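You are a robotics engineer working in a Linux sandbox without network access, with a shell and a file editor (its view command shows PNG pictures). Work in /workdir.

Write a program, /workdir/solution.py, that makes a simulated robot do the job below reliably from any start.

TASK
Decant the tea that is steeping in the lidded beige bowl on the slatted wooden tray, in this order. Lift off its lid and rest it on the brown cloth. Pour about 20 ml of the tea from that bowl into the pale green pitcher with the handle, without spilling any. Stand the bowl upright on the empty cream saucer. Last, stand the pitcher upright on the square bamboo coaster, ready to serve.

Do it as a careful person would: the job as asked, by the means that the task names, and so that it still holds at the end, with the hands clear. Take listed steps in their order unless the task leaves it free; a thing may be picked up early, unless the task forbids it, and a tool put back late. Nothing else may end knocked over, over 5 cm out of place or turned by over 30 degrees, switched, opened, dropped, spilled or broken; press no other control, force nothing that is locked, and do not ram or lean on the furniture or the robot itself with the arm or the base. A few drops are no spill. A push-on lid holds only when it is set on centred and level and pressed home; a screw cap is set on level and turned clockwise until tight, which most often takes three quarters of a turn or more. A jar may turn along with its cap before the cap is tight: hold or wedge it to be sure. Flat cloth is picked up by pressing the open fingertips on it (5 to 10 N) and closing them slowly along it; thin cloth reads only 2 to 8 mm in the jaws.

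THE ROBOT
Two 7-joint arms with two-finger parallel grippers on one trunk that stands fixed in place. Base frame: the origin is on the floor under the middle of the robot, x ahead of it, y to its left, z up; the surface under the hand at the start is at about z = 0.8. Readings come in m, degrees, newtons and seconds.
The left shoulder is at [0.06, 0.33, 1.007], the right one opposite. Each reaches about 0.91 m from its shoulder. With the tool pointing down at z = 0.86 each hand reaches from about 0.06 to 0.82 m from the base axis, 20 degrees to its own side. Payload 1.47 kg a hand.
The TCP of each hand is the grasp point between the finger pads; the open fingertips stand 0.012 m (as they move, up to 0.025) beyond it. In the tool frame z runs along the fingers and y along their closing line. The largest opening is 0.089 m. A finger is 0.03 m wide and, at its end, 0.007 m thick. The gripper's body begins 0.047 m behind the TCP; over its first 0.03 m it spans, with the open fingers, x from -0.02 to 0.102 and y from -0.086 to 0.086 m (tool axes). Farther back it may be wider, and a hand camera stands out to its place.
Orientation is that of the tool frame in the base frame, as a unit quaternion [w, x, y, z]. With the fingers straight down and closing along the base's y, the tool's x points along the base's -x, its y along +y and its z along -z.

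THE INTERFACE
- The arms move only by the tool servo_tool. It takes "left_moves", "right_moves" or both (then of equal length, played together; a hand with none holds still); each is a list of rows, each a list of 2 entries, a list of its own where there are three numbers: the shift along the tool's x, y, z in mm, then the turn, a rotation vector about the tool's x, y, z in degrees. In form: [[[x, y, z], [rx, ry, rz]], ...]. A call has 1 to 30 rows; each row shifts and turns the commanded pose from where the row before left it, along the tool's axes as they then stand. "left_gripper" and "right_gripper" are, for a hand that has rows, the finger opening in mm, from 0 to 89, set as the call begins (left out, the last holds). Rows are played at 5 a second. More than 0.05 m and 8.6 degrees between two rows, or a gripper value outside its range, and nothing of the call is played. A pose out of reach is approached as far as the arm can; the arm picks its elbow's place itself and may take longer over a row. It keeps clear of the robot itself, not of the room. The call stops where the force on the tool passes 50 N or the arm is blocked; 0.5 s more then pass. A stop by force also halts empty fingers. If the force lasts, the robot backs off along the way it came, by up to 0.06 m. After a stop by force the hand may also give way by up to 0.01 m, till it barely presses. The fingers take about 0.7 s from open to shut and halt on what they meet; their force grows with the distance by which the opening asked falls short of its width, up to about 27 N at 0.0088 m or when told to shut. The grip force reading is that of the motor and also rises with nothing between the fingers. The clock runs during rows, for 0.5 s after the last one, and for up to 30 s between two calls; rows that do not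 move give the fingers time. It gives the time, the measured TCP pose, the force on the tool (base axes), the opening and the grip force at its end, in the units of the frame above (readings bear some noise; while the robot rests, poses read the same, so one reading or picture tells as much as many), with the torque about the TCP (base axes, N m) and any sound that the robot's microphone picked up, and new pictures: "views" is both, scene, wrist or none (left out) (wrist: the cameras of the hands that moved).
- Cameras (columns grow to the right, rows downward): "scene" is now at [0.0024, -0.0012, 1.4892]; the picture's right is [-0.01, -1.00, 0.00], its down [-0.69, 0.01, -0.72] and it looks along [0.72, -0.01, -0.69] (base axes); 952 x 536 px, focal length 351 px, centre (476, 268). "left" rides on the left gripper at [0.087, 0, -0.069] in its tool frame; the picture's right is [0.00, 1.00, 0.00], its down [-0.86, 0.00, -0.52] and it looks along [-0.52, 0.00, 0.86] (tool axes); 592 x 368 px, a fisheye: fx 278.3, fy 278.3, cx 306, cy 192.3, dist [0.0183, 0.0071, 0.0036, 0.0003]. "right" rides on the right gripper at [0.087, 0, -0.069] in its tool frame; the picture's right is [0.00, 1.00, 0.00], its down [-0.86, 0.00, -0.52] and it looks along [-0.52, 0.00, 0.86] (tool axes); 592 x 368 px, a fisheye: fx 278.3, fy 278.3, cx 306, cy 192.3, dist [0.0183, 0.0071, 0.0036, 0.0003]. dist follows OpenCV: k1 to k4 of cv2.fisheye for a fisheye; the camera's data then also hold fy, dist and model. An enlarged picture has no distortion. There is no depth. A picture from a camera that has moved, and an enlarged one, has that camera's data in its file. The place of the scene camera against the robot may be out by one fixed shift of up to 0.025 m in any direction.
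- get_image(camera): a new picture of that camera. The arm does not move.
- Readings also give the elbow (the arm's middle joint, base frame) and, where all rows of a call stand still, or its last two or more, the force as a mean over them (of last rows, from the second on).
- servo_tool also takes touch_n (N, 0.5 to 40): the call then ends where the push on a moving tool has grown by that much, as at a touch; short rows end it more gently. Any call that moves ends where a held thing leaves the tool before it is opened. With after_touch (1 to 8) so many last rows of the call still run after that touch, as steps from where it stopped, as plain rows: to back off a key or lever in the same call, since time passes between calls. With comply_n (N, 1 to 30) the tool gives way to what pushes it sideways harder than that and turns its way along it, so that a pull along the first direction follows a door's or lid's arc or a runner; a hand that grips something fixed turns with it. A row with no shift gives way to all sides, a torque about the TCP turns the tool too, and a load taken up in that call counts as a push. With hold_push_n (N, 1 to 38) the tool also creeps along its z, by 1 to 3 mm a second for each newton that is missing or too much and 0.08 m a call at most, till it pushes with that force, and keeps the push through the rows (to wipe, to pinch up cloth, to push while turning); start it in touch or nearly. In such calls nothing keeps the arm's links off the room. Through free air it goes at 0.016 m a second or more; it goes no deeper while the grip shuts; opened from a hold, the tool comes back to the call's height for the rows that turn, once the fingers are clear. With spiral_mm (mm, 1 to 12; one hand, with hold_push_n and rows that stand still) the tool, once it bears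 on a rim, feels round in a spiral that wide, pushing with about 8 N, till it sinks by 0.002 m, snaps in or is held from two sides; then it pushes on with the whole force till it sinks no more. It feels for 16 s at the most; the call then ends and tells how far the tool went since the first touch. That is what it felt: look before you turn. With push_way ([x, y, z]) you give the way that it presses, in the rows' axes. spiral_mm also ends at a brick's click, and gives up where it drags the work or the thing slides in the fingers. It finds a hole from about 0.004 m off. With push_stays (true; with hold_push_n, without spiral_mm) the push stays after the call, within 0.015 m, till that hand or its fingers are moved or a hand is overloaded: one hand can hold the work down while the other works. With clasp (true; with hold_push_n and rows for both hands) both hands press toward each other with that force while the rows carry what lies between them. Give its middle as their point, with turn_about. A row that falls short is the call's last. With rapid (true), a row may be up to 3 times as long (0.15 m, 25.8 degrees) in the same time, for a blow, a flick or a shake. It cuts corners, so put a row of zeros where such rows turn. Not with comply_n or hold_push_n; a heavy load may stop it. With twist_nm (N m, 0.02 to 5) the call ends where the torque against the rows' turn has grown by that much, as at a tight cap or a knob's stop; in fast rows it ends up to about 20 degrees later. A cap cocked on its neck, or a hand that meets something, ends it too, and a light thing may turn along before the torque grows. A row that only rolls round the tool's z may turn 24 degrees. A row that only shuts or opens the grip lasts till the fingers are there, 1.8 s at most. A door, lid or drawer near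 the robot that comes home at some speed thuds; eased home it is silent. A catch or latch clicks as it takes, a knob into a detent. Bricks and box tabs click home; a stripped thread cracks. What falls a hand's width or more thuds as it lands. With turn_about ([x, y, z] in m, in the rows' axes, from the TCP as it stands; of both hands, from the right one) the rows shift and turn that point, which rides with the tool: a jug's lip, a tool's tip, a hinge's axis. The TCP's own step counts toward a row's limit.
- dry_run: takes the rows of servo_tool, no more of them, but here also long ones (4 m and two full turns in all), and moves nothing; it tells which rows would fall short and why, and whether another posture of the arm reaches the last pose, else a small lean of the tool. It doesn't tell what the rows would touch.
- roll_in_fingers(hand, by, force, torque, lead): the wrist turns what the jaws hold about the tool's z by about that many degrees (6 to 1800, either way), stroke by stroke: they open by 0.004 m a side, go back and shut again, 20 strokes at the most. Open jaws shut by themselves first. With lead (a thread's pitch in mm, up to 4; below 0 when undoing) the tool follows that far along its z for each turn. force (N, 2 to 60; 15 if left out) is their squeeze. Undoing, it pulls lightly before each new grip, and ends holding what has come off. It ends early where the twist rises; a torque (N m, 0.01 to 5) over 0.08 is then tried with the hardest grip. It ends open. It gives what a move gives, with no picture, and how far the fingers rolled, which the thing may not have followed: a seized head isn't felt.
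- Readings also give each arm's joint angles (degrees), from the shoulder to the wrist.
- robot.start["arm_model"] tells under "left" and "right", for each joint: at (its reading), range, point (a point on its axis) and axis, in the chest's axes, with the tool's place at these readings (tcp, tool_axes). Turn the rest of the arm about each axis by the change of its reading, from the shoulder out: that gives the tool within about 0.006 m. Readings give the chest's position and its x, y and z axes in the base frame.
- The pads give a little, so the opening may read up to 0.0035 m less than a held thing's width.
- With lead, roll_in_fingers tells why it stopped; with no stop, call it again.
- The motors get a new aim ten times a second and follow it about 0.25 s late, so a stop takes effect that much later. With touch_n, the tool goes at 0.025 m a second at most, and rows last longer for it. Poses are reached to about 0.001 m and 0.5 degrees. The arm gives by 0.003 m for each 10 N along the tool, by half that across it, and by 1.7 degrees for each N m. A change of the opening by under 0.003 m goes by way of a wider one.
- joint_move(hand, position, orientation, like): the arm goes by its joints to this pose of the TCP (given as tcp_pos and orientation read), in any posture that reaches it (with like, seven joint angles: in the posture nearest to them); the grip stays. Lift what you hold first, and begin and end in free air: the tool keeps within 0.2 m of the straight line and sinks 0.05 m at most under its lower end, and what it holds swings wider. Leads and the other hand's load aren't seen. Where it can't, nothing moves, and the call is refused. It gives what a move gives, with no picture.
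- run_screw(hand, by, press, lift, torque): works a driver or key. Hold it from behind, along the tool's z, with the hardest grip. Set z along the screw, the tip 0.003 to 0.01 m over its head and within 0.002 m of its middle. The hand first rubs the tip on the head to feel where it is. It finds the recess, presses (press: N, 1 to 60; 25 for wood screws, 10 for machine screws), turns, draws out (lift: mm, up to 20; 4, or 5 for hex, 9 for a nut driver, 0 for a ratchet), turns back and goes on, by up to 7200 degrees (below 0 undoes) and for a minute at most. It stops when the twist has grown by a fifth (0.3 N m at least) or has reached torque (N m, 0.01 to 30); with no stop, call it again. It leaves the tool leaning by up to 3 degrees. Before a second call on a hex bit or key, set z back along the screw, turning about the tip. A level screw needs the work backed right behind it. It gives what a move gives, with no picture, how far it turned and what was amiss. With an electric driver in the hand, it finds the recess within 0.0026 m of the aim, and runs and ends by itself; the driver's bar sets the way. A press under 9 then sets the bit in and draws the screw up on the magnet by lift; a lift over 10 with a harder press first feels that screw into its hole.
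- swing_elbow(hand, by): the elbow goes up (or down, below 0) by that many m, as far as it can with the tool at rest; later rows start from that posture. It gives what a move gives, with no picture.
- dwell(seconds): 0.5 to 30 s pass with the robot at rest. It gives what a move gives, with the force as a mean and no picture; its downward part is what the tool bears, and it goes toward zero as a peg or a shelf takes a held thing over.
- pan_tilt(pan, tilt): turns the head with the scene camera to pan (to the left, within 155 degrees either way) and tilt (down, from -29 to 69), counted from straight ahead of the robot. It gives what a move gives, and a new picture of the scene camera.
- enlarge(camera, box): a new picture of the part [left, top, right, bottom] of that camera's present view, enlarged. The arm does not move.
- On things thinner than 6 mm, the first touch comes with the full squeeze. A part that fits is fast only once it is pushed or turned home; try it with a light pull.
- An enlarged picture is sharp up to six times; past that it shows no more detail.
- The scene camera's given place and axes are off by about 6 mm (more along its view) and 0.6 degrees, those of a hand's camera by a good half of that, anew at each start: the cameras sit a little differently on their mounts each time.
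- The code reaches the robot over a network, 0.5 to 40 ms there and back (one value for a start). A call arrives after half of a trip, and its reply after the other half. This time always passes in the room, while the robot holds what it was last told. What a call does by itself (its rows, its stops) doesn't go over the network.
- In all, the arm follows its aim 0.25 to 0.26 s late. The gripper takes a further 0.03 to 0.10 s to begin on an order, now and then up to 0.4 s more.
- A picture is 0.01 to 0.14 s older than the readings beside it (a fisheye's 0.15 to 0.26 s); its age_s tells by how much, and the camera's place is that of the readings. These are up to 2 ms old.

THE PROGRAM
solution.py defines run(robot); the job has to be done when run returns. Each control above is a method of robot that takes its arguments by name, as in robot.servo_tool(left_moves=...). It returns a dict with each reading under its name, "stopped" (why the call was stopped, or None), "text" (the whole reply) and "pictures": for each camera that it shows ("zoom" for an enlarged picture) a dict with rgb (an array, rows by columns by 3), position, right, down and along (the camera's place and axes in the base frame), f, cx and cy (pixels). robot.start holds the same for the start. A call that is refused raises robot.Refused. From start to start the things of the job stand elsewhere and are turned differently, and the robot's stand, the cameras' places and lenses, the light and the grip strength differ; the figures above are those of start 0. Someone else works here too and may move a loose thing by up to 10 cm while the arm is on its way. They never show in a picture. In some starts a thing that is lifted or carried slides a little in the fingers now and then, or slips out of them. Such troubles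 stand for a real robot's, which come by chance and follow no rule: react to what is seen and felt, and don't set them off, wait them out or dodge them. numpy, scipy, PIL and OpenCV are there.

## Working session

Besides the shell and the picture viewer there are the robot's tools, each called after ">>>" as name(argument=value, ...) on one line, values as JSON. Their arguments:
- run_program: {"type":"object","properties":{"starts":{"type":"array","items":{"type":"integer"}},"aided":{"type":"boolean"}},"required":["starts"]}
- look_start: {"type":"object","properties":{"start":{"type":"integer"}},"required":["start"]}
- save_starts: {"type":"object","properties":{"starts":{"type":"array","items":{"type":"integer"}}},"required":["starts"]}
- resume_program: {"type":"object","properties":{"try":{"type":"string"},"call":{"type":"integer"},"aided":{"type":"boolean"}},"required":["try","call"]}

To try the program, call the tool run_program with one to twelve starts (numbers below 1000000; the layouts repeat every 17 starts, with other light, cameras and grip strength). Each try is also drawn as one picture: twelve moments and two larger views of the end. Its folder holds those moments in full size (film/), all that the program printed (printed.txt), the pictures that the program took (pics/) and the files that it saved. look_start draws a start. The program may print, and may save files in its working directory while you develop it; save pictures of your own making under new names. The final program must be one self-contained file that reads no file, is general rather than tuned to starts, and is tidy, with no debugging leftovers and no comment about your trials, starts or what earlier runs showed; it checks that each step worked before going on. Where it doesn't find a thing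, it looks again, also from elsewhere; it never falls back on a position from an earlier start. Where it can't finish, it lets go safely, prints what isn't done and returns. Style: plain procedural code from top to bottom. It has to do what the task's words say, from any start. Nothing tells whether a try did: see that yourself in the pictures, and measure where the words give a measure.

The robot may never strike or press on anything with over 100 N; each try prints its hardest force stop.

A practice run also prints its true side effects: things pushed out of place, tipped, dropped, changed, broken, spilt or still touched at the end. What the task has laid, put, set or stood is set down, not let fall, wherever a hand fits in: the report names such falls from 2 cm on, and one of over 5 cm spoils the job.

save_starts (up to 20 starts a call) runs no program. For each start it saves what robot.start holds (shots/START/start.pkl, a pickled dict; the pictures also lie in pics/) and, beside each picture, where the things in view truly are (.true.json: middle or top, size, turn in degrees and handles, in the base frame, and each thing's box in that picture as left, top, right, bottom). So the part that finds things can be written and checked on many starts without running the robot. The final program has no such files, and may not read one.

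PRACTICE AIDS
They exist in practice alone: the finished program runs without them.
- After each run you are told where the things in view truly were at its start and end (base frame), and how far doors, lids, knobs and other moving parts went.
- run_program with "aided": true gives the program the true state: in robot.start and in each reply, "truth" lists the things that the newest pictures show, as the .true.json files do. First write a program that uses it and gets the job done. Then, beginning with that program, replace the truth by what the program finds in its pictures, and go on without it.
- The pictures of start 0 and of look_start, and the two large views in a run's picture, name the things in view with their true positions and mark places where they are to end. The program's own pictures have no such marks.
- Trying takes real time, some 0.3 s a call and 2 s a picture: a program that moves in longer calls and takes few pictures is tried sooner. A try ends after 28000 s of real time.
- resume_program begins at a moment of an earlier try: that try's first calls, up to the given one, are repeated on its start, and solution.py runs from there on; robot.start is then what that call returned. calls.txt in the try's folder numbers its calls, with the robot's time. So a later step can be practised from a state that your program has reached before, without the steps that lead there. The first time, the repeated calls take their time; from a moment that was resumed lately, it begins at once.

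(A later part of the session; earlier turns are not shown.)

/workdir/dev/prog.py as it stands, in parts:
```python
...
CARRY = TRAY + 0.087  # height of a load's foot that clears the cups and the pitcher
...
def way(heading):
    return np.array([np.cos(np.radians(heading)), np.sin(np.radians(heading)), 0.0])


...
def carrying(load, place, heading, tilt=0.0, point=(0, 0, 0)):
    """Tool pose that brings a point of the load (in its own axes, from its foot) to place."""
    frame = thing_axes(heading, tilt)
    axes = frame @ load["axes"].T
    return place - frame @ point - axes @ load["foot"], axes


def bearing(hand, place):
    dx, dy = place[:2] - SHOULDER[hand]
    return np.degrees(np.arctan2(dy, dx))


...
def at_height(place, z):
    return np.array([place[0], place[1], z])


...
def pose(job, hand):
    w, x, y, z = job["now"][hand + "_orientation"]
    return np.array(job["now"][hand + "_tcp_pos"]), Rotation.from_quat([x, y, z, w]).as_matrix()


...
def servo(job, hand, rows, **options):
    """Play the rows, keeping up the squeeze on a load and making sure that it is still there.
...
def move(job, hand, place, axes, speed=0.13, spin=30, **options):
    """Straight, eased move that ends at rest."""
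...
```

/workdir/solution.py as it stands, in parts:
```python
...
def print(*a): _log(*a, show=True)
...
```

```bash
cd /workdir && awk '$1>=100 && $1<=150' runs/032_start61/log.txt | cut -c1-230 | grep -v OTHER | head -90
```

```text
100.8 pour_tea/tip_bowl r [413.4, -24.4, 927.0] [15.0, -1.0, 11.0, 132.0, 52.0, 55.0, -114.0] [0.2, -0.5, -0.6] 0.0757 23.5  
100.8      held bowl [1.0, 0.0, 12.0] 32 -49.0
103.9 pour_tea r [433.1, -95.1, 966.5] [2.0, 8.0, 0.0, 128.0, 68.0, 88.0, -138.0] [0.5, 0.0, 0.1] 0.0757 23.4  
103.9      held bowl [2.0, 0.0, 11.0] 1 -52.0
105.2 pour_tea r [432.8, -94.9, 966.6] [2.0, 8.0, 0.0, 128.0, 68.0, 88.0, -138.0] [0.0, 0.4, -0.6] 0.0757 23.4  
105.2      held bowl [2.0, 0.0, 11.0] 1 -52.0
105.2      held bowl [2.0, 0.0, 11.0] 1 -52.0
105.2    picture 21 pour_tea/measure_tea/measure_tea/picture right
105.2    follow True [-25.0, -0.7, 20.3] tilt 0.6 side -0.2 err [-1.3, 0.6, -0.1]
105.2    tea 13.5
105.2 Poured 21 ml.
105.2 ===== stand_bowl
109.7 stand_bowl r [681.3, -334.9, 968.1] [-12.0, 27.0, -10.0, 104.0, 86.0, 76.0, -128.0] [-0.3, -0.1, -1.3] 0.0757 24.3  
109.7      held bowl [2.0, 0.0, 11.0] 0 -98.0
112.7 stand_bowl/sight r [688.9, -320.0, 970.2] [2.0, 22.0, -15.0, 97.0, 56.0, 60.0, -102.0] [0.9, 0.7, -1.1] 0.0822 1.7  
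112.7      held bowl [-27.0, -2.0, 70.0] 41 -86.0
112.7 SLID bowl [2.0, 0.0, 11.0] [-27.0, -2.0, 70.0] 41
112.7      held bowl [-38.0, -3.0, 83.0] 48 -82.0
112.7 SLID bowl [-27.0, -2.0, 70.0] [-38.0, -3.0, 83.0] 48
112.7    picture 22 stand_bowl/sight/picture right
112.7    follow True [-15.7, -1.7, 21.3] tilt 32.9 side 1.4 err [-3.9, -10.5, 83.4]
112.7    find saucer [757.2, -199.3, 861.0] score 0.98 err [1.2, 3.7]
115.7 stand_bowl r [750.4, -216.6, 955.9] [-3.0, 35.0, -3.0, 94.0, 95.0, 64.0, -128.0] [-1.0, -0.2, -0.8] 0.0747 0.0  
115.7      held bowl [-102.0, -44.0, -100.0] 8 -114.0
115.7 SLID bowl [-38.0, -3.0, 83.0] [-102.0, -44.0, -100.0] 8
116.6 stand_bowl r [750.4, -216.5, 956.0] [-3.0, 35.0, -3.0, 94.0, 95.0, 64.0, -128.0] [-0.4, -0.3, 0.1] 0.0679 0.1  
116.6      held bowl [-102.0, -44.0, -100.0] 8 -114.0
117.5 stand_bowl r [750.4, -216.5, 955.9] [-3.0, 35.0, -3.0, 94.0, 95.0, 64.0, -128.0] [0.0, 0.5, -0.8] 0.0609 0.0  
117.5      held bowl [-102.0, -44.0, -100.0] 8 -114.0
118.5 stand_bowl r [750.4, -216.5, 955.9] [-3.0, 35.0, -3.0, 94.0, 95.0, 64.0, -128.0] [-0.6, -0.6, 0.1] 0.0539 0.0  
118.5      held bowl [-102.0, -44.0, -100.0] 8 -114.0
118.5 stand_bowl: the bowl is not in the fingers
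118.5 ===== let_go
119.6 let_go/draw_back/set_fingers r [750.2, -215.5, 957.0] [-3.0, 35.0, -3.0, 94.0, 95.0, 64.0, -128.0] [0.0, 0.1, 0.0] 0.0886 0.1  
119.6      now at bowl [0.654, -0.302, 0.88] 8
122.5 let_go/draw_back/shift r [716.2, -274.8, 973.7] [-8.0, 30.0, -6.0, 100.0, 91.0, 70.0, -129.0] [-0.7, 0.0, -0.5] 0.0886 0.2  
124.5 let_go/park/rise/shift r [716.2, -275.0, 1031.1] [-8.0, 25.0, -6.0, 99.0, 89.0, 70.0, -122.0] [0.6, -1.3, 0.5] 0.0886 0.1  
127.3 let_go/park/travel r [469.6, -379.4, 1219.8] [-9.0, -42.0, -1.0, 131.0, 8.0, 46.0, -13.0] [0.0, 0.4, -0.5] 0.0886 0.0  
128.1 let_go/park/travel l [470.2, 379.4, 1220.0] [-9.0, -42.0, 0.0, 131.0, 9.0, 47.0, -13.0] [0.5, 0.7, 0.2] 0.0885 0.1  
128.1 ===== stand_bowl
130.7 stand_bowl/lift_bowl/go_over/travel r [717.5, -209.5, 1051.8] [10.0, 15.0, 1.0, 97.0, 0.0, 36.0, 0.0] [-0.1, 0.8, -0.1] 0.0886 0.1  
133.0 stand_bowl/lift_bowl/go_over/sight r [718.1, -207.3, 1050.9] [10.0, 15.0, 1.0, 97.0, -1.0, 36.0, 0.0] [-0.2, -0.5, 0.2] 0.0886 0.0  
133.0    picture 23 stand_bowl/lift_bowl/go_over/sight/picture right
133.0    find bowl None score 0.70 err None
133.0    picture 24 stand_bowl/lift_bowl/go_over/sight/search/picture scene
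133.0    find bowl [657.2, -296.8, 905.5] score 0.97 err [3.2, 5.2]
136.2 stand_bowl/lift_bowl/go_over/sight r [619.0, -299.6, 1049.9] [6.0, -6.0, -3.0, 122.0, 0.0, 31.0, 0.0] [-0.5, -1.0, 0.5] 0.0886 0.0  
136.2    picture 25 stand_bowl/lift_bowl/go_over/sight/picture right
136.2    find bowl [653.8, -298.2, 905.5] score 0.97 err [-0.2, 3.8]
136.2    find cup [634.5, -161.8, 882.0] score 0.70 err None
136.2    find cup None score 0.18 err None
136.2    find saucer [755.0, -202.5, 861.0] score 1.00 err [-1.0, 0.5]
140.4 stand_bowl/lift_bowl r [608.9, -366.8, 969.6] [1.0, 15.0, -29.0, 118.0, 80.0, 75.0, -128.0] [0.7, -0.3, -0.6] 0.0886 0.2  
142.3 stand_bowl/lift_bowl/sight r [611.4, -367.2, 908.6] [-1.0, 23.0, -27.0, 118.0, 85.0, 76.0, -136.0] [0.0, 0.5, 0.0] 0.0886 0.0  
142.3    picture 26 stand_bowl/lift_bowl/sight/picture right
142.3    find bowl [652.9, -302.2, 905.5] score 0.93 err [-1.1, -0.2]
147.5 stand_bowl/lift_bowl/take r [645.6, -312.9, 880.3] [5.0, 28.0, -24.0, 115.0, 92.0, 71.0, -137.0] [0.1, 0.1, -0.1] 0.0886 0.1  
148.8 stand_bowl/lift_bowl/take/set_fingers r [645.5, -312.9, 880.4] [4.0, 28.0, -24.0, 115.0, 92.0, 71.0, -136.0] [0.2, 0.0, -0.1] 0.0734 7.2  
```

```bash
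cd /workdir && awk '$1>=70 && $1<=186' runs/032_start62/log.txt | grep -v OTHER | grep -v picture | sed -E 's/\[[-0-9., ]{35,}\]//' | cut -c1-190 | head -150
```

```text
74.7 pour_tea/lift_bowl/take r [670.3, -189.8, 877.7]  [-0.1, 0.3, 0.2] 0.0888 0.1  
76.0 pour_tea/lift_bowl/take/set_fingers r [670.9, -189.8, 877.5]  [0.9, 0.3, -0.1] 0.0729 5.2  
79.1 pour_tea/lift_bowl/shift r [672.2, -189.9, 966.6]  [-0.6, -1.1, -1.0] 0.073 20.4  
79.1      held bowl [7.0, 0.0, 13.0] 1 -92.0
79.1      held bowl [7.0, 0.0, 13.0] 1 -92.0
79.1    follow True [-18.4, -1.1, 24.1] tilt 1.7 side 1.6 err [0.1, -0.3, 0.0]
82.4 pour_tea r [463.3, -250.2, 962.6]  [0.0, 0.2, -0.4] 0.073 20.3  
82.4      held bowl [7.0, 0.0, 12.0] 1 -71.0
83.7 pour_tea r [463.4, -250.0, 962.3]  [0.5, -0.2, -1.9] 0.073 20.2  
83.7      held bowl [6.0, 0.0, 12.0] 1 -71.0
83.7      held bowl [6.0, 0.0, 12.0] 1 -71.0
83.7    follow True [-18.6, -0.9, 24.4] tilt 0.5 side 1.3 err [0.2, 0.7, 0.4]
83.7    tea 35.25
86.5 pour_tea/sight r [467.6, -255.1, 950.1]  [-0.2, -0.1, -1.4] 0.0721 16.1  
86.5      held bowl [8.0, -1.0, 13.0] 26 -69.0
86.5      held bowl [8.0, -1.0, 13.0] 26 -69.0
86.5    follow True [-18.3, -1.2, 24.8] tilt 26.1 side 1.8 err [0.3, 0.1, -0.5]
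86.5    find pitcher [457.7, -97.9, 873.0] score 0.94 err [0.3, 1.3]
88.9 pour_tea/sight r [458.6, -173.9, 924.9]  [-0.5, -0.1, -1.2] 0.0721 22.0  
88.9      held bowl [8.0, 0.0, 14.0] 32 -68.0
88.9      held bowl [8.0, 0.0, 14.0] 32 -68.0
88.9    follow True [-17.9, -1.2, 25.2] tilt 31.6 side 2.1 err [0.0, 0.1, -0.2]
88.9    find pitcher [458.2, -97.8, 873.0] score 1.00 err [0.8, 1.3]
92.1 pour_tea/tip_bowl r [460.7, -170.4, 926.0]  [0.8, 0.1, -1.3] 0.072 21.0  
92.1      held bowl [8.0, 0.0, 13.0] 43 -65.0
92.1      held bowl [8.0, 0.0, 13.0] 43 -65.0
92.1    follow True [-17.6, -1.3, 25.1] tilt 43.1 side 2.0 err [0.0, 0.1, -0.5]
94.3 pour_tea/tip_bowl r [459.5, -167.5, 924.3]  [-0.5, -0.2, -0.7] 0.0715 16.4  
94.3      held bowl [8.0, -1.0, 13.0] 48 -63.0
94.3      held bowl [8.0, -1.0, 13.0] 48 -63.0
94.3    follow True [-16.7, -1.6, 25.9] tilt 48.2 side 2.1 err [0.6, 0.8, -0.7]
98.3 pour_tea/tip_bowl r [460.5, -168.3, 928.4]  [0.0, -0.3, -1.8] 0.0688 14.4  
98.3      held bowl [12.0, 0.0, 15.0] 51 -59.0
98.3 SLID bowl [8.0, -1.0, 13.0] [12.0, 0.0, 15.0] 51
98.3      held bowl [12.0, 0.0, 15.0] 51 -59.0
98.3    follow True [-12.1, 1.1, 27.7] tilt 51.2 side -0.7 err [0.7, 0.7, 0.3]
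101.2 pour_tea/tip_bowl r [459.1, -178.0, 925.4]  [-0.4, -0.3, -2.0] 0.0688 22.1  
101.2      held bowl [13.0, 0.0, 15.0] 32 -66.0
104.1 pour_tea r [462.0, -247.4, 960.2]  [-1.0, -0.6, -0.7] 0.0688 22.0  
104.1      held bowl [12.0, 0.0, 16.0] 0 -70.0
105.4 pour_tea r [461.9, -247.3, 960.2]  [-0.1, 0.5, -0.8] 0.0688 21.8  
105.4      held bowl [12.0, 0.0, 16.0] 0 -70.0
105.4      held bowl [12.0, 0.0, 16.0] 0 -70.0
105.4    follow True [-12.5, 0.3, 27.8] tilt 0.4 side -0.4 err [-0.3, 0.0, 0.6]
105.4    tea 18.5
105.4 pour_tea: the bowl has ridden up in the fingers and needs a new grip
105.4 ===== let_go
107.2 let_go r [460.6, -248.5, 959.9]  [-0.6, -0.2, -0.7] 0.0688 22.2  
107.2      held bowl [12.0, 0.0, 16.0] 1 -70.0
110.3 let_go r [667.6, -193.7, 961.8]  [0.2, 0.6, -0.9] 0.0688 21.7  
110.3      held bowl [12.0, 1.0, 15.0] 1 -92.0
112.8 let_go/set_down r [667.7, -195.9, 898.4]  [-0.6, 0.1, -1.6] 0.0688 21.9  
112.8      held bowl [13.0, 0.0, 15.0] 1 -92.0
112.8      held bowl [13.0, 0.0, 15.0] 1 -92.0
112.8    follow True [-12.6, 0.7, 27.1] tilt 1.4 side -0.1 err [0.1, -0.1, -0.1]
114.8 let_go/set_down r [667.3, -192.9, 883.9]  [-0.4, 0.1, -2.0] 0.0688 21.8  
114.8      held bowl [13.0, 0.0, 15.0] 1 -92.0
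117.8 let_go/set_down r [667.2, -193.7, 871.8]  [0.1, -0.2, -0.5] 0.0677 14.5  stopped in row 12 (right hand): the force on the tool changed by as much as was asked; the commanded pose now l
117.8      held bowl [14.0, 1.0, 16.0] 0 -93.0
118.9 let_go/set_down/set_fingers r [667.2, -193.8, 872.8]  [0.4, 1.5, 0.4] 0.071 0.1  
118.9      now at bowl [0.674, -0.175, 0.878] 0
120.0 let_go/set_down/set_fingers r [667.4, -193.6, 873.5]  [0.2, 0.4, -0.2] 0.0747 0.2  
121.1 let_go/set_down/set_fingers r [667.4, -193.6, 874.7]  [0.3, -0.4, 0.4] 0.078 0.1  
122.5 let_go/set_down/draw_back/set_fingers r [667.4, -193.6, 875.7]  [0.2, 0.3, 0.5] 0.0847 0.1  
125.4 let_go/set_down/draw_back/shift r [644.5, -253.3, 906.3]  [-0.3, 0.0, -0.5] 0.0847 0.0  
127.7 let_go/park/rise/shift r [644.2, -253.1, 1029.5]  [-0.1, -0.8, -0.2] 0.0847 0.0  
130.4 let_go/park/travel r [469.6, -379.6, 1220.4]  [0.6, -0.7, -0.3] 0.0847 0.1  
131.1 let_go/park/travel l [470.0, 379.4, 1219.9]  [-0.1, -0.5, 0.3] 0.0889 0.1  
131.1 ===== pour_tea
132.8 pour_tea/lift_bowl/go_over/travel r [635.8, -186.2, 1051.2]  [-0.5, -1.0, -0.2] 0.0847 0.2  
134.3 pour_tea/lift_bowl/go_over/sight r [635.9, -187.1, 1051.0]  [0.2, 0.3, -0.2] 0.0847 0.0  
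134.3    find bowl [673.9, -174.1, 905.5] score 0.97 err [-0.1, 0.9]
134.3    find cup [633.9, -110.2, 882.0] score 0.74 err None
134.3    find cup None score 0.46 err None
134.3    find saucer [755.9, -151.6, 861.0] score 0.78 err [-0.1, 1.4]
138.3 pour_tea/lift_bowl r [644.6, -250.5, 968.0]  [-0.1, 0.4, -0.5] 0.0847 0.1  
140.3 pour_tea/lift_bowl/sight r [644.3, -249.2, 909.6]  [1.1, -0.5, 0.2] 0.0847 0.0  
140.3    find bowl [674.4, -174.2, 905.5] score 0.96 err [0.4, 0.8]
145.5 pour_tea/lift_bowl/take r [670.9, -185.9, 879.9]  [0.0, -0.3, 0.2] 0.0887 0.1  
146.9 pour_tea/lift_bowl/take/set_fingers r [670.7, -185.8, 879.6]  [-0.6, -0.3, 0.4] 0.0748 10.3  
150.0 pour_tea/lift_bowl/shift r [668.8, -185.9, 966.5]  [-0.3, 0.0, -1.9] 0.0743 16.7  
150.0      held bowl [4.0, 0.0, 12.0] 1 -93.0
150.0      held bowl [4.0, 0.0, 12.0] 1 -93.0
150.0    follow True [-21.8, -0.8, 22.5] tilt 1.8 side 1.0 err [-0.1, -0.2, 0.4]
153.4 pour_tea r [462.7, -240.7, 966.4]  [-0.5, -1.1, -2.2] 0.0743 21.9  
153.4      held bowl [4.0, 0.0, 12.0] 1 -71.0
154.7 pour_tea r [462.7, -240.5, 966.1]  [0.2, 0.3, 0.2] 0.0743 22.3  
154.7      held bowl [4.0, 0.0, 12.0] 1 -71.0
154.7      held bowl [4.0, 0.0, 12.0] 1 -71.0
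154.7    follow True [-21.4, -0.3, 22.5] tilt 0.5 side 0.9 err [0.5, 0.1, 0.8]
154.7    tea 18.0
157.3 pour_tea/sight r [461.9, -247.5, 950.8]  [-0.8, 0.4, -1.5] 0.0743 21.9  
157.3      held bowl [5.0, -1.0, 12.0] 26 -70.0
157.3      held bowl [5.0, -1.0, 12.0] 26 -70.0
157.3    follow True [-21.2, -1.2, 23.0] tilt 26.2 side 1.2 err [0.1, 0.0, -0.4]
157.3    find pitcher [457.4, -97.8, 873.0] score 0.76 err [0.0, 1.4]
159.6 pour_tea/sight r [459.9, -171.1, 923.6]  [0.3, -0.3, -1.2] 0.0743 21.9  
159.6      held bowl [4.0, -1.0, 11.0] 32 -68.0
159.6      held bowl [4.0, -1.0, 11.0] 32 -68.0
159.6    follow True [-21.4, -1.2, 23.0] tilt 31.5 side 1.2 err [0.1, 0.5, -0.8]
159.6    find pitcher [457.6, -97.9, 873.0] score 1.00 err [0.1, 1.3]
163.0 pour_tea/tip_bowl r [459.6, -167.1, 926.4]  [0.9, 0.2, -1.6] 0.0737 20.4  
163.0      held bowl [5.0, 0.0, 12.0] 43 -66.0
163.0      held bowl [5.0, 0.0, 12.0] 43 -66.0
163.0    follow True [-21.0, -1.1, 23.2] tilt 43.3 side 1.1 err [-0.2, 0.2, 0.1]
165.0 pour_tea/tip_bowl r [459.1, -164.7, 923.7]  [0.6, -0.3, -1.7] 0.0737 20.7  
165.0      held bowl [5.0, -1.0, 13.0] 49 -63.0
165.0      held bowl [5.0, -1.0, 13.0] 49 -63.0
165.0    follow True [-20.7, -0.5, 23.6] tilt 49.4 side 1.2 err [0.9, 0.0, 0.1]
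168.9 pour_tea/tip_bowl r [460.4, -164.3, 927.1]  [0.6, -0.1, -1.1] 0.0737 21.9  
168.9      held bowl [4.0, 0.0, 12.0] 52 -62.0
168.9      held bowl [4.0, 0.0, 12.0] 52 -62.0
168.9    follow True [-20.9, -0.9, 23.1] tilt 51.8 side 1.2 err [-0.2, 0.6, -0.4]
171.7 pour_tea/tip_bowl r [458.8, -169.9, 926.9]  [0.6, -0.6, -1.0] 0.0696 8.9  
171.7      held bowl [11.0, 0.0, 15.0] 30 -68.0
171.7 SLID bowl [4.0, 0.0, 12.0] [11.0, 0.0, 15.0] 30
174.6 pour_tea r [462.1, -243.2, 965.2]  [-0.6, -0.2, -1.0] 0.0677 13.8  
174.6      held bowl [14.0, 0.0, 16.0] 2 -71.0
174.6 SLID bowl [11.0, 0.0, 15.0] [14.0, 0.0, 16.0] 2
175.9 pour_tea r [462.0, -243.1, 965.6]  [0.0, 0.5, -1.8] 0.0677 22.1  
175.9      held bowl [15.0, 0.0, 16.0] 2 -71.0
175.9      held bowl [15.0, 0.0, 16.0] 2 -71.0
175.9    follow True [-10.9, 0.1, 28.0] tilt 2.0 side -0.4 err [-0.6, 0.6, -0.4]
175.9    tea 17.25
175.9 pour_tea: the bowl has ridden up in the fingers and needs a new grip
175.9 ===== let_go
177.8 let_go r [462.0, -240.9, 958.2]  [-0.4, -1.2, -0.7] 0.0677 22.1  
177.8      held bowl [14.0, -1.0, 16.0] 1 -71.0
180.5 let_go r [635.8, -201.9, 959.3]  [1.0, -0.5, -1.0] 0.075 0.1  stopped in row 11 (right hand): the held thing left the tool; the commanded pose is now the measured one
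180.5 STOP let_go stopped in row 11 (right hand): the held thing left the tool; the commanded pose is now the measured one
180.5      held bowl [-68.0, 52.0, 40.0] 55 -89.0
180.5 SLID bowl [14.0, -1.0, 16.0] [-68.0, 52.0, 40.0] 55
182.0 let_go r [665.4, -195.1, 960.7]  [0.1, -1.0, -0.3] 0.0683 0.1  
182.0      held bowl [-73.0, 28.0, 34.0] 57 -96.0
182.0 SLID bowl [-68.0, 52.0, 40.0] [-73.0, 28.0, 34.0] 57
182.9 let_go r [665.4, -195.1, 960.7]  [-0.1, 0.2, 0.6] 0.0607 0.0  
182.9      held bowl [-73.0, 28.0, 34.0] 57 -96.0
183.9 let_go r [665.3, -195.1, 959.7]  [0.1, -1.0, -0.5] 0.0542 0.1  
183.9      held bowl [-72.0, 28.0, 33.0] 57 -96.0
183.9 let_go: the bowl is not in the fingers
183.9 ===== let_go
185.4 let_go/draw_back/set_fingers r [665.4, -195.2, 960.8]  [0.5, -0.3, 0.6] 0.0889 0.0  
185.4      now at bowl [0.691, -0.205, 0.88] 57
```

```bash
cd /workdir && cat dev/wid.py; grep -l "left the tool" runs/0*/log.txt | head -40; for f in $(grep -l "left the tool" runs/0*/log.txt); do echo == $f; grep -B6 "STOP.*left the tool" $f | grep -v -E "OTHER|picture|find|STOP" | sed -E 's/\[[-0-9., ]{35,}\]//' | cut -c1-130 | tail -4; done
```

```text
import sys,glob,re
for d in sorted(sum([glob.glob(g) for g in sys.argv[1:]],[])):
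    try: L=open(d+'/log.txt').read().splitlines()
    except: continue
    out=[];last=None;t0=None;t1=None
    for l in L:
        m=re.match(r'([\d.]+) (\S+) r \[.*\] \[.*\] \[.*\] ([\d.]+) ([\d.]+)',l)
        if not m: continue
        t,w,wd,f=float(m[1]),m[2],float(m[3])*1000,float(m[4])
        if ('pour_tea' in w or 'stand_bowl' in w) and f>15:
            if t0 is None: t0=t
            t1=t
            if last is None or abs(wd-last)>0.5: out.append('%.0f:%.1f(%s)'%(t-t0,wd,w.split('/')[-1][:6]))
            last=wd
    print(d[5:],'held %.0f'%((t1-t0) if t0 else 0),' '.join(out))
runs/022_start46/log.txt
runs/022_start54/log.txt
runs/022_start55/log.txt
runs/022_start56/log.txt
runs/026_start61/log.txt
runs/026_start62/log.txt
runs/026_start63/log.txt
runs/032_start62/log.txt
== runs/022_start46/log.txt
148.9 stand_pitcher/sight r [304.1, 173.4, 913.0]  [1.2, 0.4, 0.4] 0.0886 0.1  
153.2 stand_pitcher/take r [303.3, 170.9, 860.9]  [-0.6, -0.1, -0.9] 0.0886 0.0  
154.5 stand_pitcher/take/set_fingers r [303.5, 170.4, 861.5]  [0.4, 1.1, 1.2] 0.0744 27.7  
156.9 stand_pitcher/shift r [303.6, 170.7, 918.2]  [-0.8, 0.5, -0.3] 0.055 0.2  stopped in row 10 (right hand): the held thing lef
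== runs/022_start54/log.txt
121.7      held bowl [21.0, 0.0, 17.0] 1 -93.0
121.7      held bowl [21.0, 0.0, 17.0] 1 -93.0
121.7    follow True [-6.9, -0.3, 24.3] tilt 0.2 side 0.7 err [-0.2, 0.4, -0.4]
123.4 stand_bowl/set_down r [745.5, -171.5, 886.4]  [0.0, 0.3, -0.2] 0.0458 0.4  stopped in row 6 (right hand): the held thing lef
== runs/022_start55/log.txt
35.7 rest_lid/lift_lid/take/set_fingers r [674.7, -226.6, 942.4]  [0.0, 1.1, 0.3] 0.0209 27.4  
37.8 rest_lid/lift_lid/shift r [675.1, -226.7, 981.1]  [-1.4, 0.5, -0.1] 0.0209 27.7  
37.8      held lid [-21.0, 0.0, 25.0] 0 -90.0
41.1 rest_lid/sight r [553.0, 30.6, 979.5]  [-1.8, 1.0, 0.3] 0.0093 0.0  stopped in row 14 (right hand): the held thing left the t
== runs/022_start56/log.txt
59.3 rest_lid/lift_lid/take/set_fingers r [673.9, -176.7, 941.9]  [-0.2, 0.6, 0.3] 0.0205 21.8  
61.4 rest_lid/lift_lid/shift r [674.2, -176.4, 981.0]  [-0.4, -1.0, -0.6] 0.0205 21.7  
61.4      held lid [-20.0, 1.0, 26.0] 8 -89.0
63.5 rest_lid/sight r [615.9, -42.9, 980.9]  [-2.3, 1.9, -1.1] 0.0101 0.0  stopped in row 9 (right hand): the held thing left the 
== runs/026_start61/log.txt
153.2 stand_pitcher/take/set_fingers r [393.4, 42.3, 860.8]  [0.2, -0.2, 1.7] 0.0756 28.3  
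155.9 stand_pitcher/shift r [392.0, 42.4, 920.0]  [0.2, -0.7, -1.5] 0.0756 28.6  
155.9      held pitcher [-14.0, 0.0, 24.0] 0 -98.0
158.1 stand_pitcher/sight r [424.8, -88.0, 938.7]  [0.7, -2.7, 0.3] 0.0547 0.1  stopped in row 8 (right hand): the held thing left
== runs/026_start62/log.txt
97.3      held bowl [16.0, 0.0, 17.0] 32 -68.0
97.3      held bowl [16.0, 0.0, 17.0] 32 -68.0
97.3    follow True [-9.7, -0.8, 28.1] tilt 32.0 side 0.5 err [-0.3, 0.4, 0.2]
100.0 pour_tea/tip_bowl r [460.5, -180.4, 924.0]  [-0.8, -0.1, -0.4] 0.0451 0.1  stopped in row 10 (right hand): the held thing le
== runs/026_start63/log.txt
102.9 SLID bowl [8.0, -1.0, 15.0] [38.0, 0.0, 34.0] 93
102.9      held bowl [40.0, -1.0, 34.0] 89 26.0
102.9    follow True [-3.5, 0.0, 29.6] tilt 57.9 side -0.0 err [9.8, -16.5, 7.7]
104.2 pour_tea/tip_bowl r [336.0, 109.4, 927.3]  [0.2, -0.3, 0.4] 0.0446 0.0  stopped in row 1 (right hand): the held thing left t
== runs/032_start62/log.txt
175.9 ===== let_go
177.8 let_go r [462.0, -240.9, 958.2]  [-0.4, -1.2, -0.7] 0.0677 22.1  
177.8      held bowl [14.0, -1.0, 16.0] 1 -71.0
180.5 let_go r [635.8, -201.9, 959.3]  [1.0, -0.5, -1.0] 0.075 0.1  stopped in row 11 (right hand): the held thing left the tool; 
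```

```bash
cd /workdir && ls runs/032_start61; sed -n 55,75p runs/032_start61/calls.txt | cut -c1-300
```

```text
01_look_round.pkl
02_look_round.pkl
03_look_round.pkl
04_look_round.pkl
05_look_round.pkl
06_look_round.pkl
07_look_round.pkl
08_look_round.pkl
09_rest_lid.pkl
10_rest_lid.pkl
11_rest_lid.pkl
12_pour_tea.pkl
13_pour_tea.pkl
14_pour_tea.pkl
15_pour_tea.pkl
16_pour_tea.pkl
17_pour_tea.pkl
18_pour_tea.pkl
19_pour_tea.pkl
20_pour_tea.pkl
21_pour_tea.pkl
22_stand_bowl.pkl
23_stand_bowl.pkl
24_stand_bowl.pkl
25_stand_bowl.pkl
26_stand_bowl.pkl
27_stand_bowl.pkl
28_stand_bowl.pkl
29_stand_bowl.pkl
30_stand_bowl.pkl
31_stand_pitcher.pkl
32_stand_pitcher.pkl
33_stand_pitcher.pkl
34_stand_pitcher.pkl
calls.txt
film
film.png
log.txt
pics
printed.txt
solution.py
55 98.0 s get_image
56 100.8 s servo_tool
57 103.9 s servo_tool
58 105.2 s servo_tool
59 105.3 s enlarge
60 109.7 s servo_tool
61 112.7 s servo_tool
62 112.7 s get_image
63 115.7 s servo_tool
64 116.6 s servo_tool
65 117.5 s servo_tool
66 118.5 s servo_tool
67 119.6 s servo_tool
68 122.5 s servo_tool
69 124.5 s servo_tool
70 127.3 s joint_move
71 128.1 s joint_move
72 130.7 s joint_move
73 133.0 s servo_tool
74 133.0 s get_image
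75 133.1 s get_image
```

```bash
cd /workdir && ls dev; ls dev/*exp* 2>/dev/null; ls runs/032_start61/film runs/032_start61/pics | head -60; grep -n "rest_lid/lift_lid" runs/032_start63/log.txt | sed -E 's/\[[-0-9., ]{35,}\]//' | cut -c1-200 | head
```

```text
aided1.py
aided2.py
build.sh
cal0.npy
clear.py
col.py
exp1.py
exp2.py
exp3.py
exp4.py
exp5.py
gate.py
geo.py
iksim.py
kin.py
lay.py
lib0.py
lib1.py
m.png
m2.png
mock.py
mock_all.txt
mock_m.txt
mont.py
pk.py
prog.py
pt.py
pv.py
reach.py
reg.py
sheet0.png
sheet12.png
sheet6.png
src_021
src_022
stat.py
sub.py
t1.py
t10.py
t11.py
t12.py
t13.py
t14.py
t15.py
t16.py
t17.py
t18.py
t19.py
t2.py
t20.py
t21.py
t3.py
t4.py
t5.py
t6.py
t7.py
t8.py
t9.py
table.py
vol.py
wid.py
wid2.py
wrap.py
dev/exp1.py
dev/exp2.py
dev/exp3.py
dev/exp4.py
dev/exp5.py
runs/032_start61/film:
00_0s.png
01_8s.png
02_28s.png
03_40s.png
04_62s.png
05_82s.png
06_101s.png
07_123s.png
08_140s.png
09_159s.png
10_190s.png
11_221s.png

runs/032_start61/pics:
000_left.json
000_left.png
000_right.json
000_right.png
000_scene.json
000_scene.png
002_left.json
002_left.png
005_right.json
005_right.png
006_scene.json
006_scene.png
007_scene.json
007_scene.png
010_right.json
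010_right.png
013_right.json
013_right.png
015_right.json
015_right.png
018_right.json
018_right.png
020_right.json
020_right.png
023_right.json
023_right.png
030_right.json
030_right.png
039_right.json
039_right.png
044_right.json
044_right.png
048_right.json
048_right.png
053_right.json
053_right.png
057_zoom.json
057_zoom.png
059_right.json
059_right.png
062_right.json
062_right.png
064_right.json
064_right.png
067_right.json
29:29.6 rest_lid/lift_lid/sight r [673.3, -227.6, 994.7]  [0.2, -0.2, -0.6] 0.0889 0.1  
30:29.6    picture 9 rest_lid/lift_lid/sight/picture right
32:34.2 rest_lid/lift_lid/take r [670.8, -228.0, 938.9]  [0.2, 0.0, 0.5] 0.0413 0.1  
33:35.7 rest_lid/lift_lid/take/set_fingers r [670.8, -227.9, 939.4]  [-0.8, 0.9, 1.7] 0.0208 26.8  
34:37.9 rest_lid/lift_lid/shift r [671.3, -228.6, 978.1]  [-0.2, -0.9, 0.0] 0.0096 0.1  
44:46.0 rest_lid/lift_lid/go_over/travel r [634.5, -233.3, 1050.7]  [-0.1, -0.6, -0.1] 0.0886 0.1  
45:47.5 rest_lid/lift_lid/go_over/sight r [634.8, -234.0, 1050.7]  [-0.1, 0.9, 0.0] 0.0886 0.0  
46:47.5    picture 10 rest_lid/lift_lid/go_over/sight/picture right
48:49.7 rest_lid/lift_lid/sight r [674.0, -226.7, 995.0]  [0.1, -0.3, 0.7] 0.0886 0.0  
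49:49.7    picture 11 rest_lid/lift_lid/sight/picture right
```

```bash
cd /workdir && cat > dev/exp6.py <<'EOF'

import pickle
def run(robot):
    z = pickle.load(open('/workdir/runs/032_start61/22_stand_bowl.pkl','rb'))
    job = dict(z['job'], robot=robot, now=robot.start)
    load = job["load"]["right"]; job["load"]["right"] = None
    saucer = job["place"]["saucer"]
    heading = bearing("right", saucer) + 50
    aim = carrying(load, at_height(saucer - 0.14 * way(heading), CARRY), heading, 30)
    def show():
        n = job["now"]; p, R = pose(job, "right")
        t = [t for t in n.get("truth", []) if t["name"] == "gaiwan bowl"]
        print(n["clock"], n["right_width"], n["right_gripper_force"], n["stopped"], [np.round(R.T @ (x["centre"] - p) * 1000) for x in t])
    try: move(job, "right", *aim)
    except RuntimeError as e: print(e)
    show()
    for _ in range(3):
        servo(job, "right", [[[0,0,0],[0,0,0]]]); show()
EOF
cat dev/prog.py dev/exp6.py > solution.py
```

```text
(no output)
```

>>> resume_program(try="032_start61", call=60, aided=true)

```text
start 61: the program ran to its end; ended at 114 s after 4 calls; force stops 0; side effects: gaiwan is still touched; picture: runs/033_start61/film.png
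truly, at the start (base frame, m): gaiwan lid middle [0.674, -0.227, 0.909], turned -90.0 degrees; tea cloth middle [0.563, 0.232, 0.803]; gaiwan bowl middle [0.674, -0.227, 0.878], turned -90.0 degrees; tea pitcher middle [0.392, 0.028, 0.837], turned -98.0 degrees; gaiwan saucer middle [0.756, -0.203, 0.857], turned -90.0 degrees; bamboo coaster middle [0.472, -0.278, 0.804], turned 43.0 degrees; third tassel lock tip middle [0.536, -0.226, 0.842], turned to 0.1 degrees (shut -80.0, open 80.0); fourth tassel lock tip middle [0.538, -0.234, 0.842], turned to 0.0 degrees (shut -80.0, open 80.0); fifth tassel lock tip middle [0.538, -0.241, 0.84], turned to 0.0 degrees (shut -80.0, open 80.0); second tassel lock tip middle [0.537, -0.219, 0.843], turned to 0.1 degrees (shut -80.0, open 80.0); fourth tassel lock middle [0.568, -0.237, 0.858], turned to -0.1 degrees (shut -80.0, open 80.0); first tassel lock tip middle [0.535, -0.211, 0.841], turned to 1.1 degrees (shut -80.0, open 80.0); third tassel lock middle [0.568, -0.232, 0.858], turned to -0.1 degrees (shut -80.0, open 80.0); fifth tassel lock middle [0.568, -0.241, 0.857], turned to -0.1 degrees (shut -80.0, open 80.0); second tassel lock middle [0.569, -0.228, 0.858], turned to -0.1 degrees (shut -80.0, open 80.0); first tassel lock middle [0.569, -0.223, 0.857], turned to -0.1 degrees (shut -80.0, open 80.0)
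truly, at the end (base frame, m): gaiwan lid middle [0.563, 0.234, 0.816], turned -53.0 degrees; tea cloth middle [0.563, 0.232, 0.803]; gaiwan bowl middle [0.695, -0.309, 0.964], turned -95.0 degrees; tea pitcher middle [0.392, 0.028, 0.837], turned -98.0 degrees; gaiwan saucer middle [0.756, -0.203, 0.857], turned -90.0 degrees; bamboo coaster middle [0.472, -0.278, 0.804], turned 43.0 degrees; charm knot middle [0.706, -0.287, 0.852], turned to -0.0 degrees (shut -70.0, open 70.0); sixth charm coin middle [0.679, -0.273, 0.851], turned to -0.0 degrees (shut -25.0, open 25.0); fifth charm coin middle [0.665, -0.268, 0.852], turned to -0.0 degrees (shut -25.0, open 25.0); fourth charm coin middle [0.651, -0.264, 0.852], turned to 0.0 degrees (shut -25.0, open 25.0); coin charm middle [0.639, -0.257, 0.853], turned -90.0 degrees; second charm coin middle [0.625, -0.252, 0.852], turned to -0.0 degrees (shut -25.0, open 25.0); first charm coin middle [0.613, -0.245, 0.852], turned to -0.0 degrees (shut -25.0, open 25.0); tassel middle [0.595, -0.239, 0.858], turned to 0.1 degrees (shut -70.0, open 70.0); fifth tassel lock middle [0.568, -0.241, 0.857], turned to -0.2 degrees (shut -80.0, open 80.0); fourth tassel lock middle [0.568, -0.237, 0.858], turned to -0.3 degrees (shut -80.0, open 80.0)
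truly, parts that move: third tassel lock tip turns from -80 (shut) to 80 (open) degrees: 0.1 at the start, 0.1 to 0.2 on the way, 0.2 at the end; fourth tassel lock tip turns from -80 (shut) to 80 (open) degrees: 0 at the start, 0 to 0 on the way, -0 at the end; fifth tassel lock tip turns from -80 (shut) to 80 (open) degrees: 0 at the start, 0 to 0 on the way, -0 at the end; second tassel lock tip turns from -80 (shut) to 80 (open) degrees: 0.1 at the start, 0.1 to 0.2 on the way, 0.2 at the end; fourth tassel lock turns from -80 (shut) to 80 (open) degrees: -0.1 at the start, -0.3 to -0.1 on the way, -0.3 at the end; first tassel lock tip turns from -80 (shut) to 80 (open) degrees: 1.1 at the start, 1.1 to 1.2 on the way, 1.2 at the end; third tassel lock turns from -80 (shut) to 80 (open) degrees: -0.1 at the start, -0.3 to -0.1 on the way, -0.3 at the end; fifth tassel lock turns from -80 (shut) to 80 (open) degrees: -0.1 at the start, -0.2 to -0.1 on the way, -0.2 at the end
112.0 0.0723 14.2 None [array([ 7., -0., 13.])]
112.7 0.0723 8.2 None [array([ 7., -0., 13.])]
113.5 0.0723 8.7 None [array([ 7., -0., 13.])]
114.2 0.0723 8.3 None [array([ 7., -0., 13.])]
```

```bash
cd /workdir && sed -i 's/try: move(job, "right", \*aim)/try: move(job, "right", *aim, right_gripper=opening(job, "right") - 7)/' dev/exp6.py && sed -i 's/^    def show():/    print(robot.start["clock"], robot.start["right_width"])\n&/; s/^    show()$/    show(); print(job["now"]["text"][:300])/' dev/exp6.py && cat dev/prog.py dev/exp6.py > solution.py
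```

```text
(no output)
```

>>> resume_program(try="032_start61", call=60, aided=true)

```text
start 61: the program ran to its end; ended at 114 s after 4 calls; force stops 0; side effects: gaiwan is still touched; picture: runs/034_start61/film.png
truly, at the start (base frame, m): gaiwan lid middle [0.674, -0.227, 0.909], turned -90.0 degrees; tea cloth middle [0.563, 0.232, 0.803]; gaiwan bowl middle [0.674, -0.227, 0.878], turned -90.0 degrees; tea pitcher middle [0.392, 0.028, 0.837], turned -98.0 degrees; gaiwan saucer middle [0.756, -0.203, 0.857], turned -90.0 degrees; bamboo coaster middle [0.472, -0.278, 0.804], turned 43.0 degrees; third tassel lock tip middle [0.536, -0.226, 0.842], turned to 0.1 degrees (shut -80.0, open 80.0); fourth tassel lock tip middle [0.538, -0.234, 0.842], turned to 0.0 degrees (shut -80.0, open 80.0); fifth tassel lock tip middle [0.538, -0.241, 0.84], turned to 0.0 degrees (shut -80.0, open 80.0); second tassel lock tip middle [0.537, -0.219, 0.843], turned to 0.1 degrees (shut -80.0, open 80.0); fourth tassel lock middle [0.568, -0.237, 0.858], turned to -0.1 degrees (shut -80.0, open 80.0); first tassel lock tip middle [0.535, -0.211, 0.841], turned to 1.1 degrees (shut -80.0, open 80.0); third tassel lock middle [0.568, -0.232, 0.858], turned to -0.1 degrees (shut -80.0, open 80.0); fifth tassel lock middle [0.568, -0.241, 0.857], turned to -0.1 degrees (shut -80.0, open 80.0); second tassel lock middle [0.569, -0.228, 0.858], turned to -0.1 degrees (shut -80.0, open 80.0); first tassel lock middle [0.569, -0.223, 0.857], turned to -0.1 degrees (shut -80.0, open 80.0)
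truly, at the end (base frame, m): gaiwan lid middle [0.563, 0.234, 0.816], turned -53.0 degrees; tea cloth middle [0.563, 0.232, 0.803]; gaiwan bowl middle [0.693, -0.313, 0.962], turned -95.0 degrees; tea pitcher middle [0.392, 0.028, 0.837], turned -98.0 degrees; gaiwan saucer middle [0.756, -0.203, 0.857], turned -90.0 degrees; bamboo coaster middle [0.472, -0.278, 0.804], turned 43.0 degrees; charm knot middle [0.706, -0.287, 0.852], turned to -0.0 degrees (shut -70.0, open 70.0); sixth charm coin middle [0.679, -0.273, 0.851], turned to -0.0 degrees (shut -25.0, open 25.0); charm loop middle [0.737, -0.305, 0.851], turned to -0.1 degrees (shut -100.0, open 100.0); fifth charm coin middle [0.665, -0.268, 0.852], turned to -0.0 degrees (shut -25.0, open 25.0); fourth charm coin middle [0.651, -0.264, 0.852], turned to 0.0 degrees (shut -25.0, open 25.0); coin charm middle [0.639, -0.257, 0.853], turned -90.0 degrees; second charm coin middle [0.625, -0.252, 0.852], turned to -0.0 degrees (shut -25.0, open 25.0); first charm coin middle [0.613, -0.245, 0.852], turned to -0.0 degrees (shut -25.0, open 25.0); tassel middle [0.595, -0.239, 0.858], turned to 0.1 degrees (shut -70.0, open 70.0); fifth tassel lock middle [0.568, -0.241, 0.857], turned to -0.2 degrees (shut -80.0, open 80.0)
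truly, parts that move: third tassel lock tip turns from -80 (shut) to 80 (open) degrees: 0.1 at the start, 0.1 to 0.1 on the way, 0.1 at the end; fourth tassel lock tip turns from -80 (shut) to 80 (open) degrees: 0 at the start, 0 to 0 on the way, 0 at the end; fifth tassel lock tip turns from -80 (shut) to 80 (open) degrees: 0 at the start, 0 to 0 on the way, 0 at the end; second tassel lock tip turns from -80 (shut) to 80 (open) degrees: 0.1 at the start, 0.1 to 0.1 on the way, 0.1 at the end; fourth tassel lock turns from -80 (shut) to 80 (open) degrees: -0.1 at the start, -0.1 to -0.1 on the way, -0.1 at the end; first tassel lock tip turns from -80 (shut) to 80 (open) degrees: 1.1 at the start, 1.1 to 1.1 on the way, 1.1 at the end; third tassel lock turns from -80 (shut) to 80 (open) degrees: -0.1 at the start, -0.3 to -0.1 on the way, -0.3 at the end; fifth tassel lock turns from -80 (shut) to 80 (open) degrees: -0.1 at the start, -0.2 to -0.1 on the way, -0.2 at the end
109.5 0.0757
112.0 0.0757 24.6 None [array([ 2.,  0., 11.])]
clock: 112.0
left_tcp_pos: [0.4695, 0.3794, 1.2198]
left_orientation: [0.0, 0.924, -0.001, 0.382]
left_force: [0.1, 0.7, 0.3]
left_ft_torque: [0.0, -0.01, -0.02]
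left_width: 0.0885
left_gripper_force: 0.1
left_joint angles: [-9.2, -41.7, -0.4, 131.0, 9.0, 46.6, -13.2]
left_elbow: [-0.095, 0.3045, 1.
112.7 0.0757 24.1 None [array([ 2.,  0., 11.])]
113.4 0.0757 24.0 None [array([ 2.,  0., 11.])]
114.2 0.0757 23.9 None [array([ 2.,  0., 11.])]
```

```bash
cd /workdir && cat dev/clear.py dev/geo.py | head -80; cat dev/lay.py | head -30; python dev/lay.py 2>/dev/null | head -40
```

```text
import numpy as np
def pad(p,along,h,tip,lat):
    c,s=np.cos(np.radians(p)),np.sin(np.radians(p))
    X,Z,Y=np.meshgrid(np.linspace(-15,15,31),np.linspace(-25,tip,38),[lat,lat+7])
    return along+Z*c+X*s, Y, h-Z*s+X*c
for p,along,h in [(22,-14.5,34),(26,-14,28),(25,-12,28),(25,-12,27),(27,-13,27),(24,-11,28)]:
    out=[]
    for hd in (62,66,70,74,78,84):
        u=np.array([np.cos(np.radians(hd)),np.sin(np.radians(hd))]); v=np.array([-u[1],u[0]])
        m=[99,99]
        for tip,lat in ((12,44.5),(17,36)):
            a,y,z=pad(p,along,h,tip,lat)
            for k,(o,r,top,sg) in enumerate([((-39,65),37.5,33,1),((82,23),51.5,14,-1)]):
                d=np.hypot(a-np.dot(o,u),sg*y-np.dot(o,v))-r
                m[k]=min(m[k],np.hypot(np.maximum(d,0),np.maximum(z-top,0)).min())
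        out.append('%d: %.0f/%.0f'%(hd,*m))
    c,s=np.cos(np.radians(p)),np.sin(np.radians(p))
    print(p,along,h,'h0 %.1f tip %.1f low %.1f block %.1f'%(h+15/c+along*s/c,along+17*c+15*s,h-17*s-15*c,h-64*c+92*s-3.5),out)
import numpy as np, cv2, pickle
from scipy.optimize import least_squares
from scipy.ndimage import map_coordinates, gaussian_filter
def load(p): return pickle.load(open(p,'rb'))
def project(pic,P):
    d=np.asarray(P,float)-pic['position']; x,y,z=d@pic['right'],d@pic['down'],d@pic['along']
    if pic.get('model')=='fisheye':
        r=np.hypot(x,y)+1e-12; t=np.arctan2(r,z); k=pic['dist']; td=t*(1+k[0]*t**2+k[1]*t**4+k[2]*t**6+k[3]*t**8)
        return np.stack([pic['cx']+pic['f']*td*x/r,pic['cy']+pic['fy']*td*y/r],-1)
    return np.stack([pic['cx']+pic['f']*x/z,pic['cy']+pic['f']*y/z],-1)
def ray(pic,uv):
    uv=np.asarray(uv,float)
    d=((uv[...,0]-pic['cx'])/pic['f'])[...,None]*pic['right']+((uv[...,1]-pic['cy'])/pic['f'])[...,None]*pic['down']+pic['along']
    return d/np.linalg.norm(d,axis=-1,keepdims=True)
def onz(pic,uv,z):
    d=ray(pic,uv); return pic['position']+d*((z-pic['position'][2])/d[...,2])[...,None]
def circ(c,r,a): return np.stack([c[0]+r*np.cos(a),c[1]+r*np.sin(a),c[2]+0*a],-1)
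def edges(pic,c,r,w=8,n=120,a=None):
    a=np.linspace(0,2*np.pi,n,endpoint=False) if a is None else a
    p=project(pic,circ(c,r,a)); t=project(pic,circ(c,r,a+.01))-p; t/=np.linalg.norm(t,axis=1,keepdims=True); nn=np.stack([t[:,1],-t[:,0]],1)
    s=np.arange(-w,w+.01,.25); q=p[:,None]+s[None,:,None]*nn[:,None]
    im=gaussian_filter(pic['rgb'].astype(float),(1,1,0))
    v=np.stack([map_coordinates(im[...,k],[q[...,1]-.5,q[...,0]-.5],order=1,mode='nearest') for k in range(3)],-1)
    g=np.linalg.norm(v[:,4:]-v[:,:-4],axis=-1); i=g.argmax(1)
    return q[np.arange(len(a)),i+2],g.max(1)
def draw(pic,circles,scale=1):
    im=cv2.resize(pic['rgb'],None,fx=scale,fy=scale,interpolation=cv2.INTER_CUBIC).copy()
    for c,r in circles:
        for p in project(pic,circ(c,r,np.linspace(0,2*np.pi,90))): cv2.circle(im,(int(p[0]*scale),int(p[1]*scale)),1,(0,255,255),-1)
    return im
import sys; sys.path.insert(0,'dev')
from kin import *
for s in range(17):
    T=layout(s); o='%2d'%s
    for n in ['gaiwan bowl','gaiwan saucer','tea cup','tea cloth','tea pitcher','bamboo coaster']:
        t=T.get(n)
        o+=' | %s'%('%.3f %6.3f'%tuple(t['centre'][:2])+(' %4.0f'%t.get('yaw',999) if n in('tea pitcher','bamboo coaster','tea cloth') else '') if t else '-')
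    print(o)
print(list(T))
 0 | 0.674 -0.177 | 0.756 -0.153 | 0.610 -0.005 | 0.563  0.282  999 | 0.370 -0.004  112 | 0.407 -0.232   33
 1 | 0.674 -0.177 | 0.768 -0.155 | 0.610 -0.005 | 0.563  0.282  999 | 0.406  0.113   78 | 0.235 -0.218    5
 2 | 0.674 -0.177 | 0.756 -0.153 | - | 0.563  0.282  999 | 0.258  0.004  138 | 0.442 -0.126  131
 3 | 0.674 -0.177 | 0.756 -0.153 | 0.610 -0.005 | 0.563  0.282  999 | 0.404  0.030  -91 | 0.469 -0.311   -2
 4 | 0.674 -0.227 | 0.756 -0.203 | 0.610 -0.055 | 0.563  0.232  999 | 0.291  0.133 -107 | 0.426 -0.178   30
 5 | 0.674 -0.177 | 0.756 -0.153 | 0.610 -0.005 | 0.563  0.282  999 | 0.458 -0.267  177 | 0.273 -0.329 -156
 6 | 0.674 -0.076 | 0.780 -0.053 | - | 0.563  0.382  999 | 0.267 -0.052 -176 | 0.272 -0.198  -57
 7 | 0.674 -0.177 | 0.756 -0.153 | 0.610 -0.005 | 0.563  0.282  999 | 0.298  0.060  -86 | 0.341 -0.099 -152
 8 | 0.724 -0.227 | 0.806 -0.203 | - | 0.613  0.232  999 | 0.340 -0.031  138 | 0.438 -0.292   92
 9 | 0.724 -0.227 | 0.806 -0.203 | - | 0.613  0.232  999 | 0.423 -0.274   88 | 0.421 -0.574 -131
10 | 0.674 -0.227 | 0.756 -0.203 | - | 0.563  0.232  999 | 0.392  0.028  -98 | 0.472 -0.278   43
11 | 0.674 -0.177 | 0.756 -0.153 | - | 0.563  0.282  999 | 0.444 -0.098  175 | 0.326 -0.238   73
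12 | 0.674 -0.227 | 0.756 -0.203 | 0.610 -0.055 | 0.563  0.232  999 | 0.315  0.162  -42 | 0.441 -0.324  161
13 | 0.674 -0.127 | 0.756 -0.103 | 0.610  0.045 | 0.563  0.332  999 | 0.332 -0.075   67 | 0.295 -0.279   92
14 | 0.674 -0.227 | 0.756 -0.203 | - | 0.563  0.232  999 | 0.379 -0.041  -88 | 0.337 -0.251  -55
15 | 0.674 -0.177 | 0.756 -0.153 | 0.635 -0.112 | 0.563  0.282  999 | 0.375  0.056    8 | 0.272 -0.112 -155
16 | 0.674 -0.177 | 0.756 -0.153 | - | 0.563  0.282  999 | 0.356  0.202 -109 | 0.298 -0.080   23
['gaiwan lid', 'tea cloth', 'gaiwan bowl', 'tea pitcher', 'gaiwan saucer', 'bamboo coaster', 'yellow paper sheet', 'burgundy satin cord']
```

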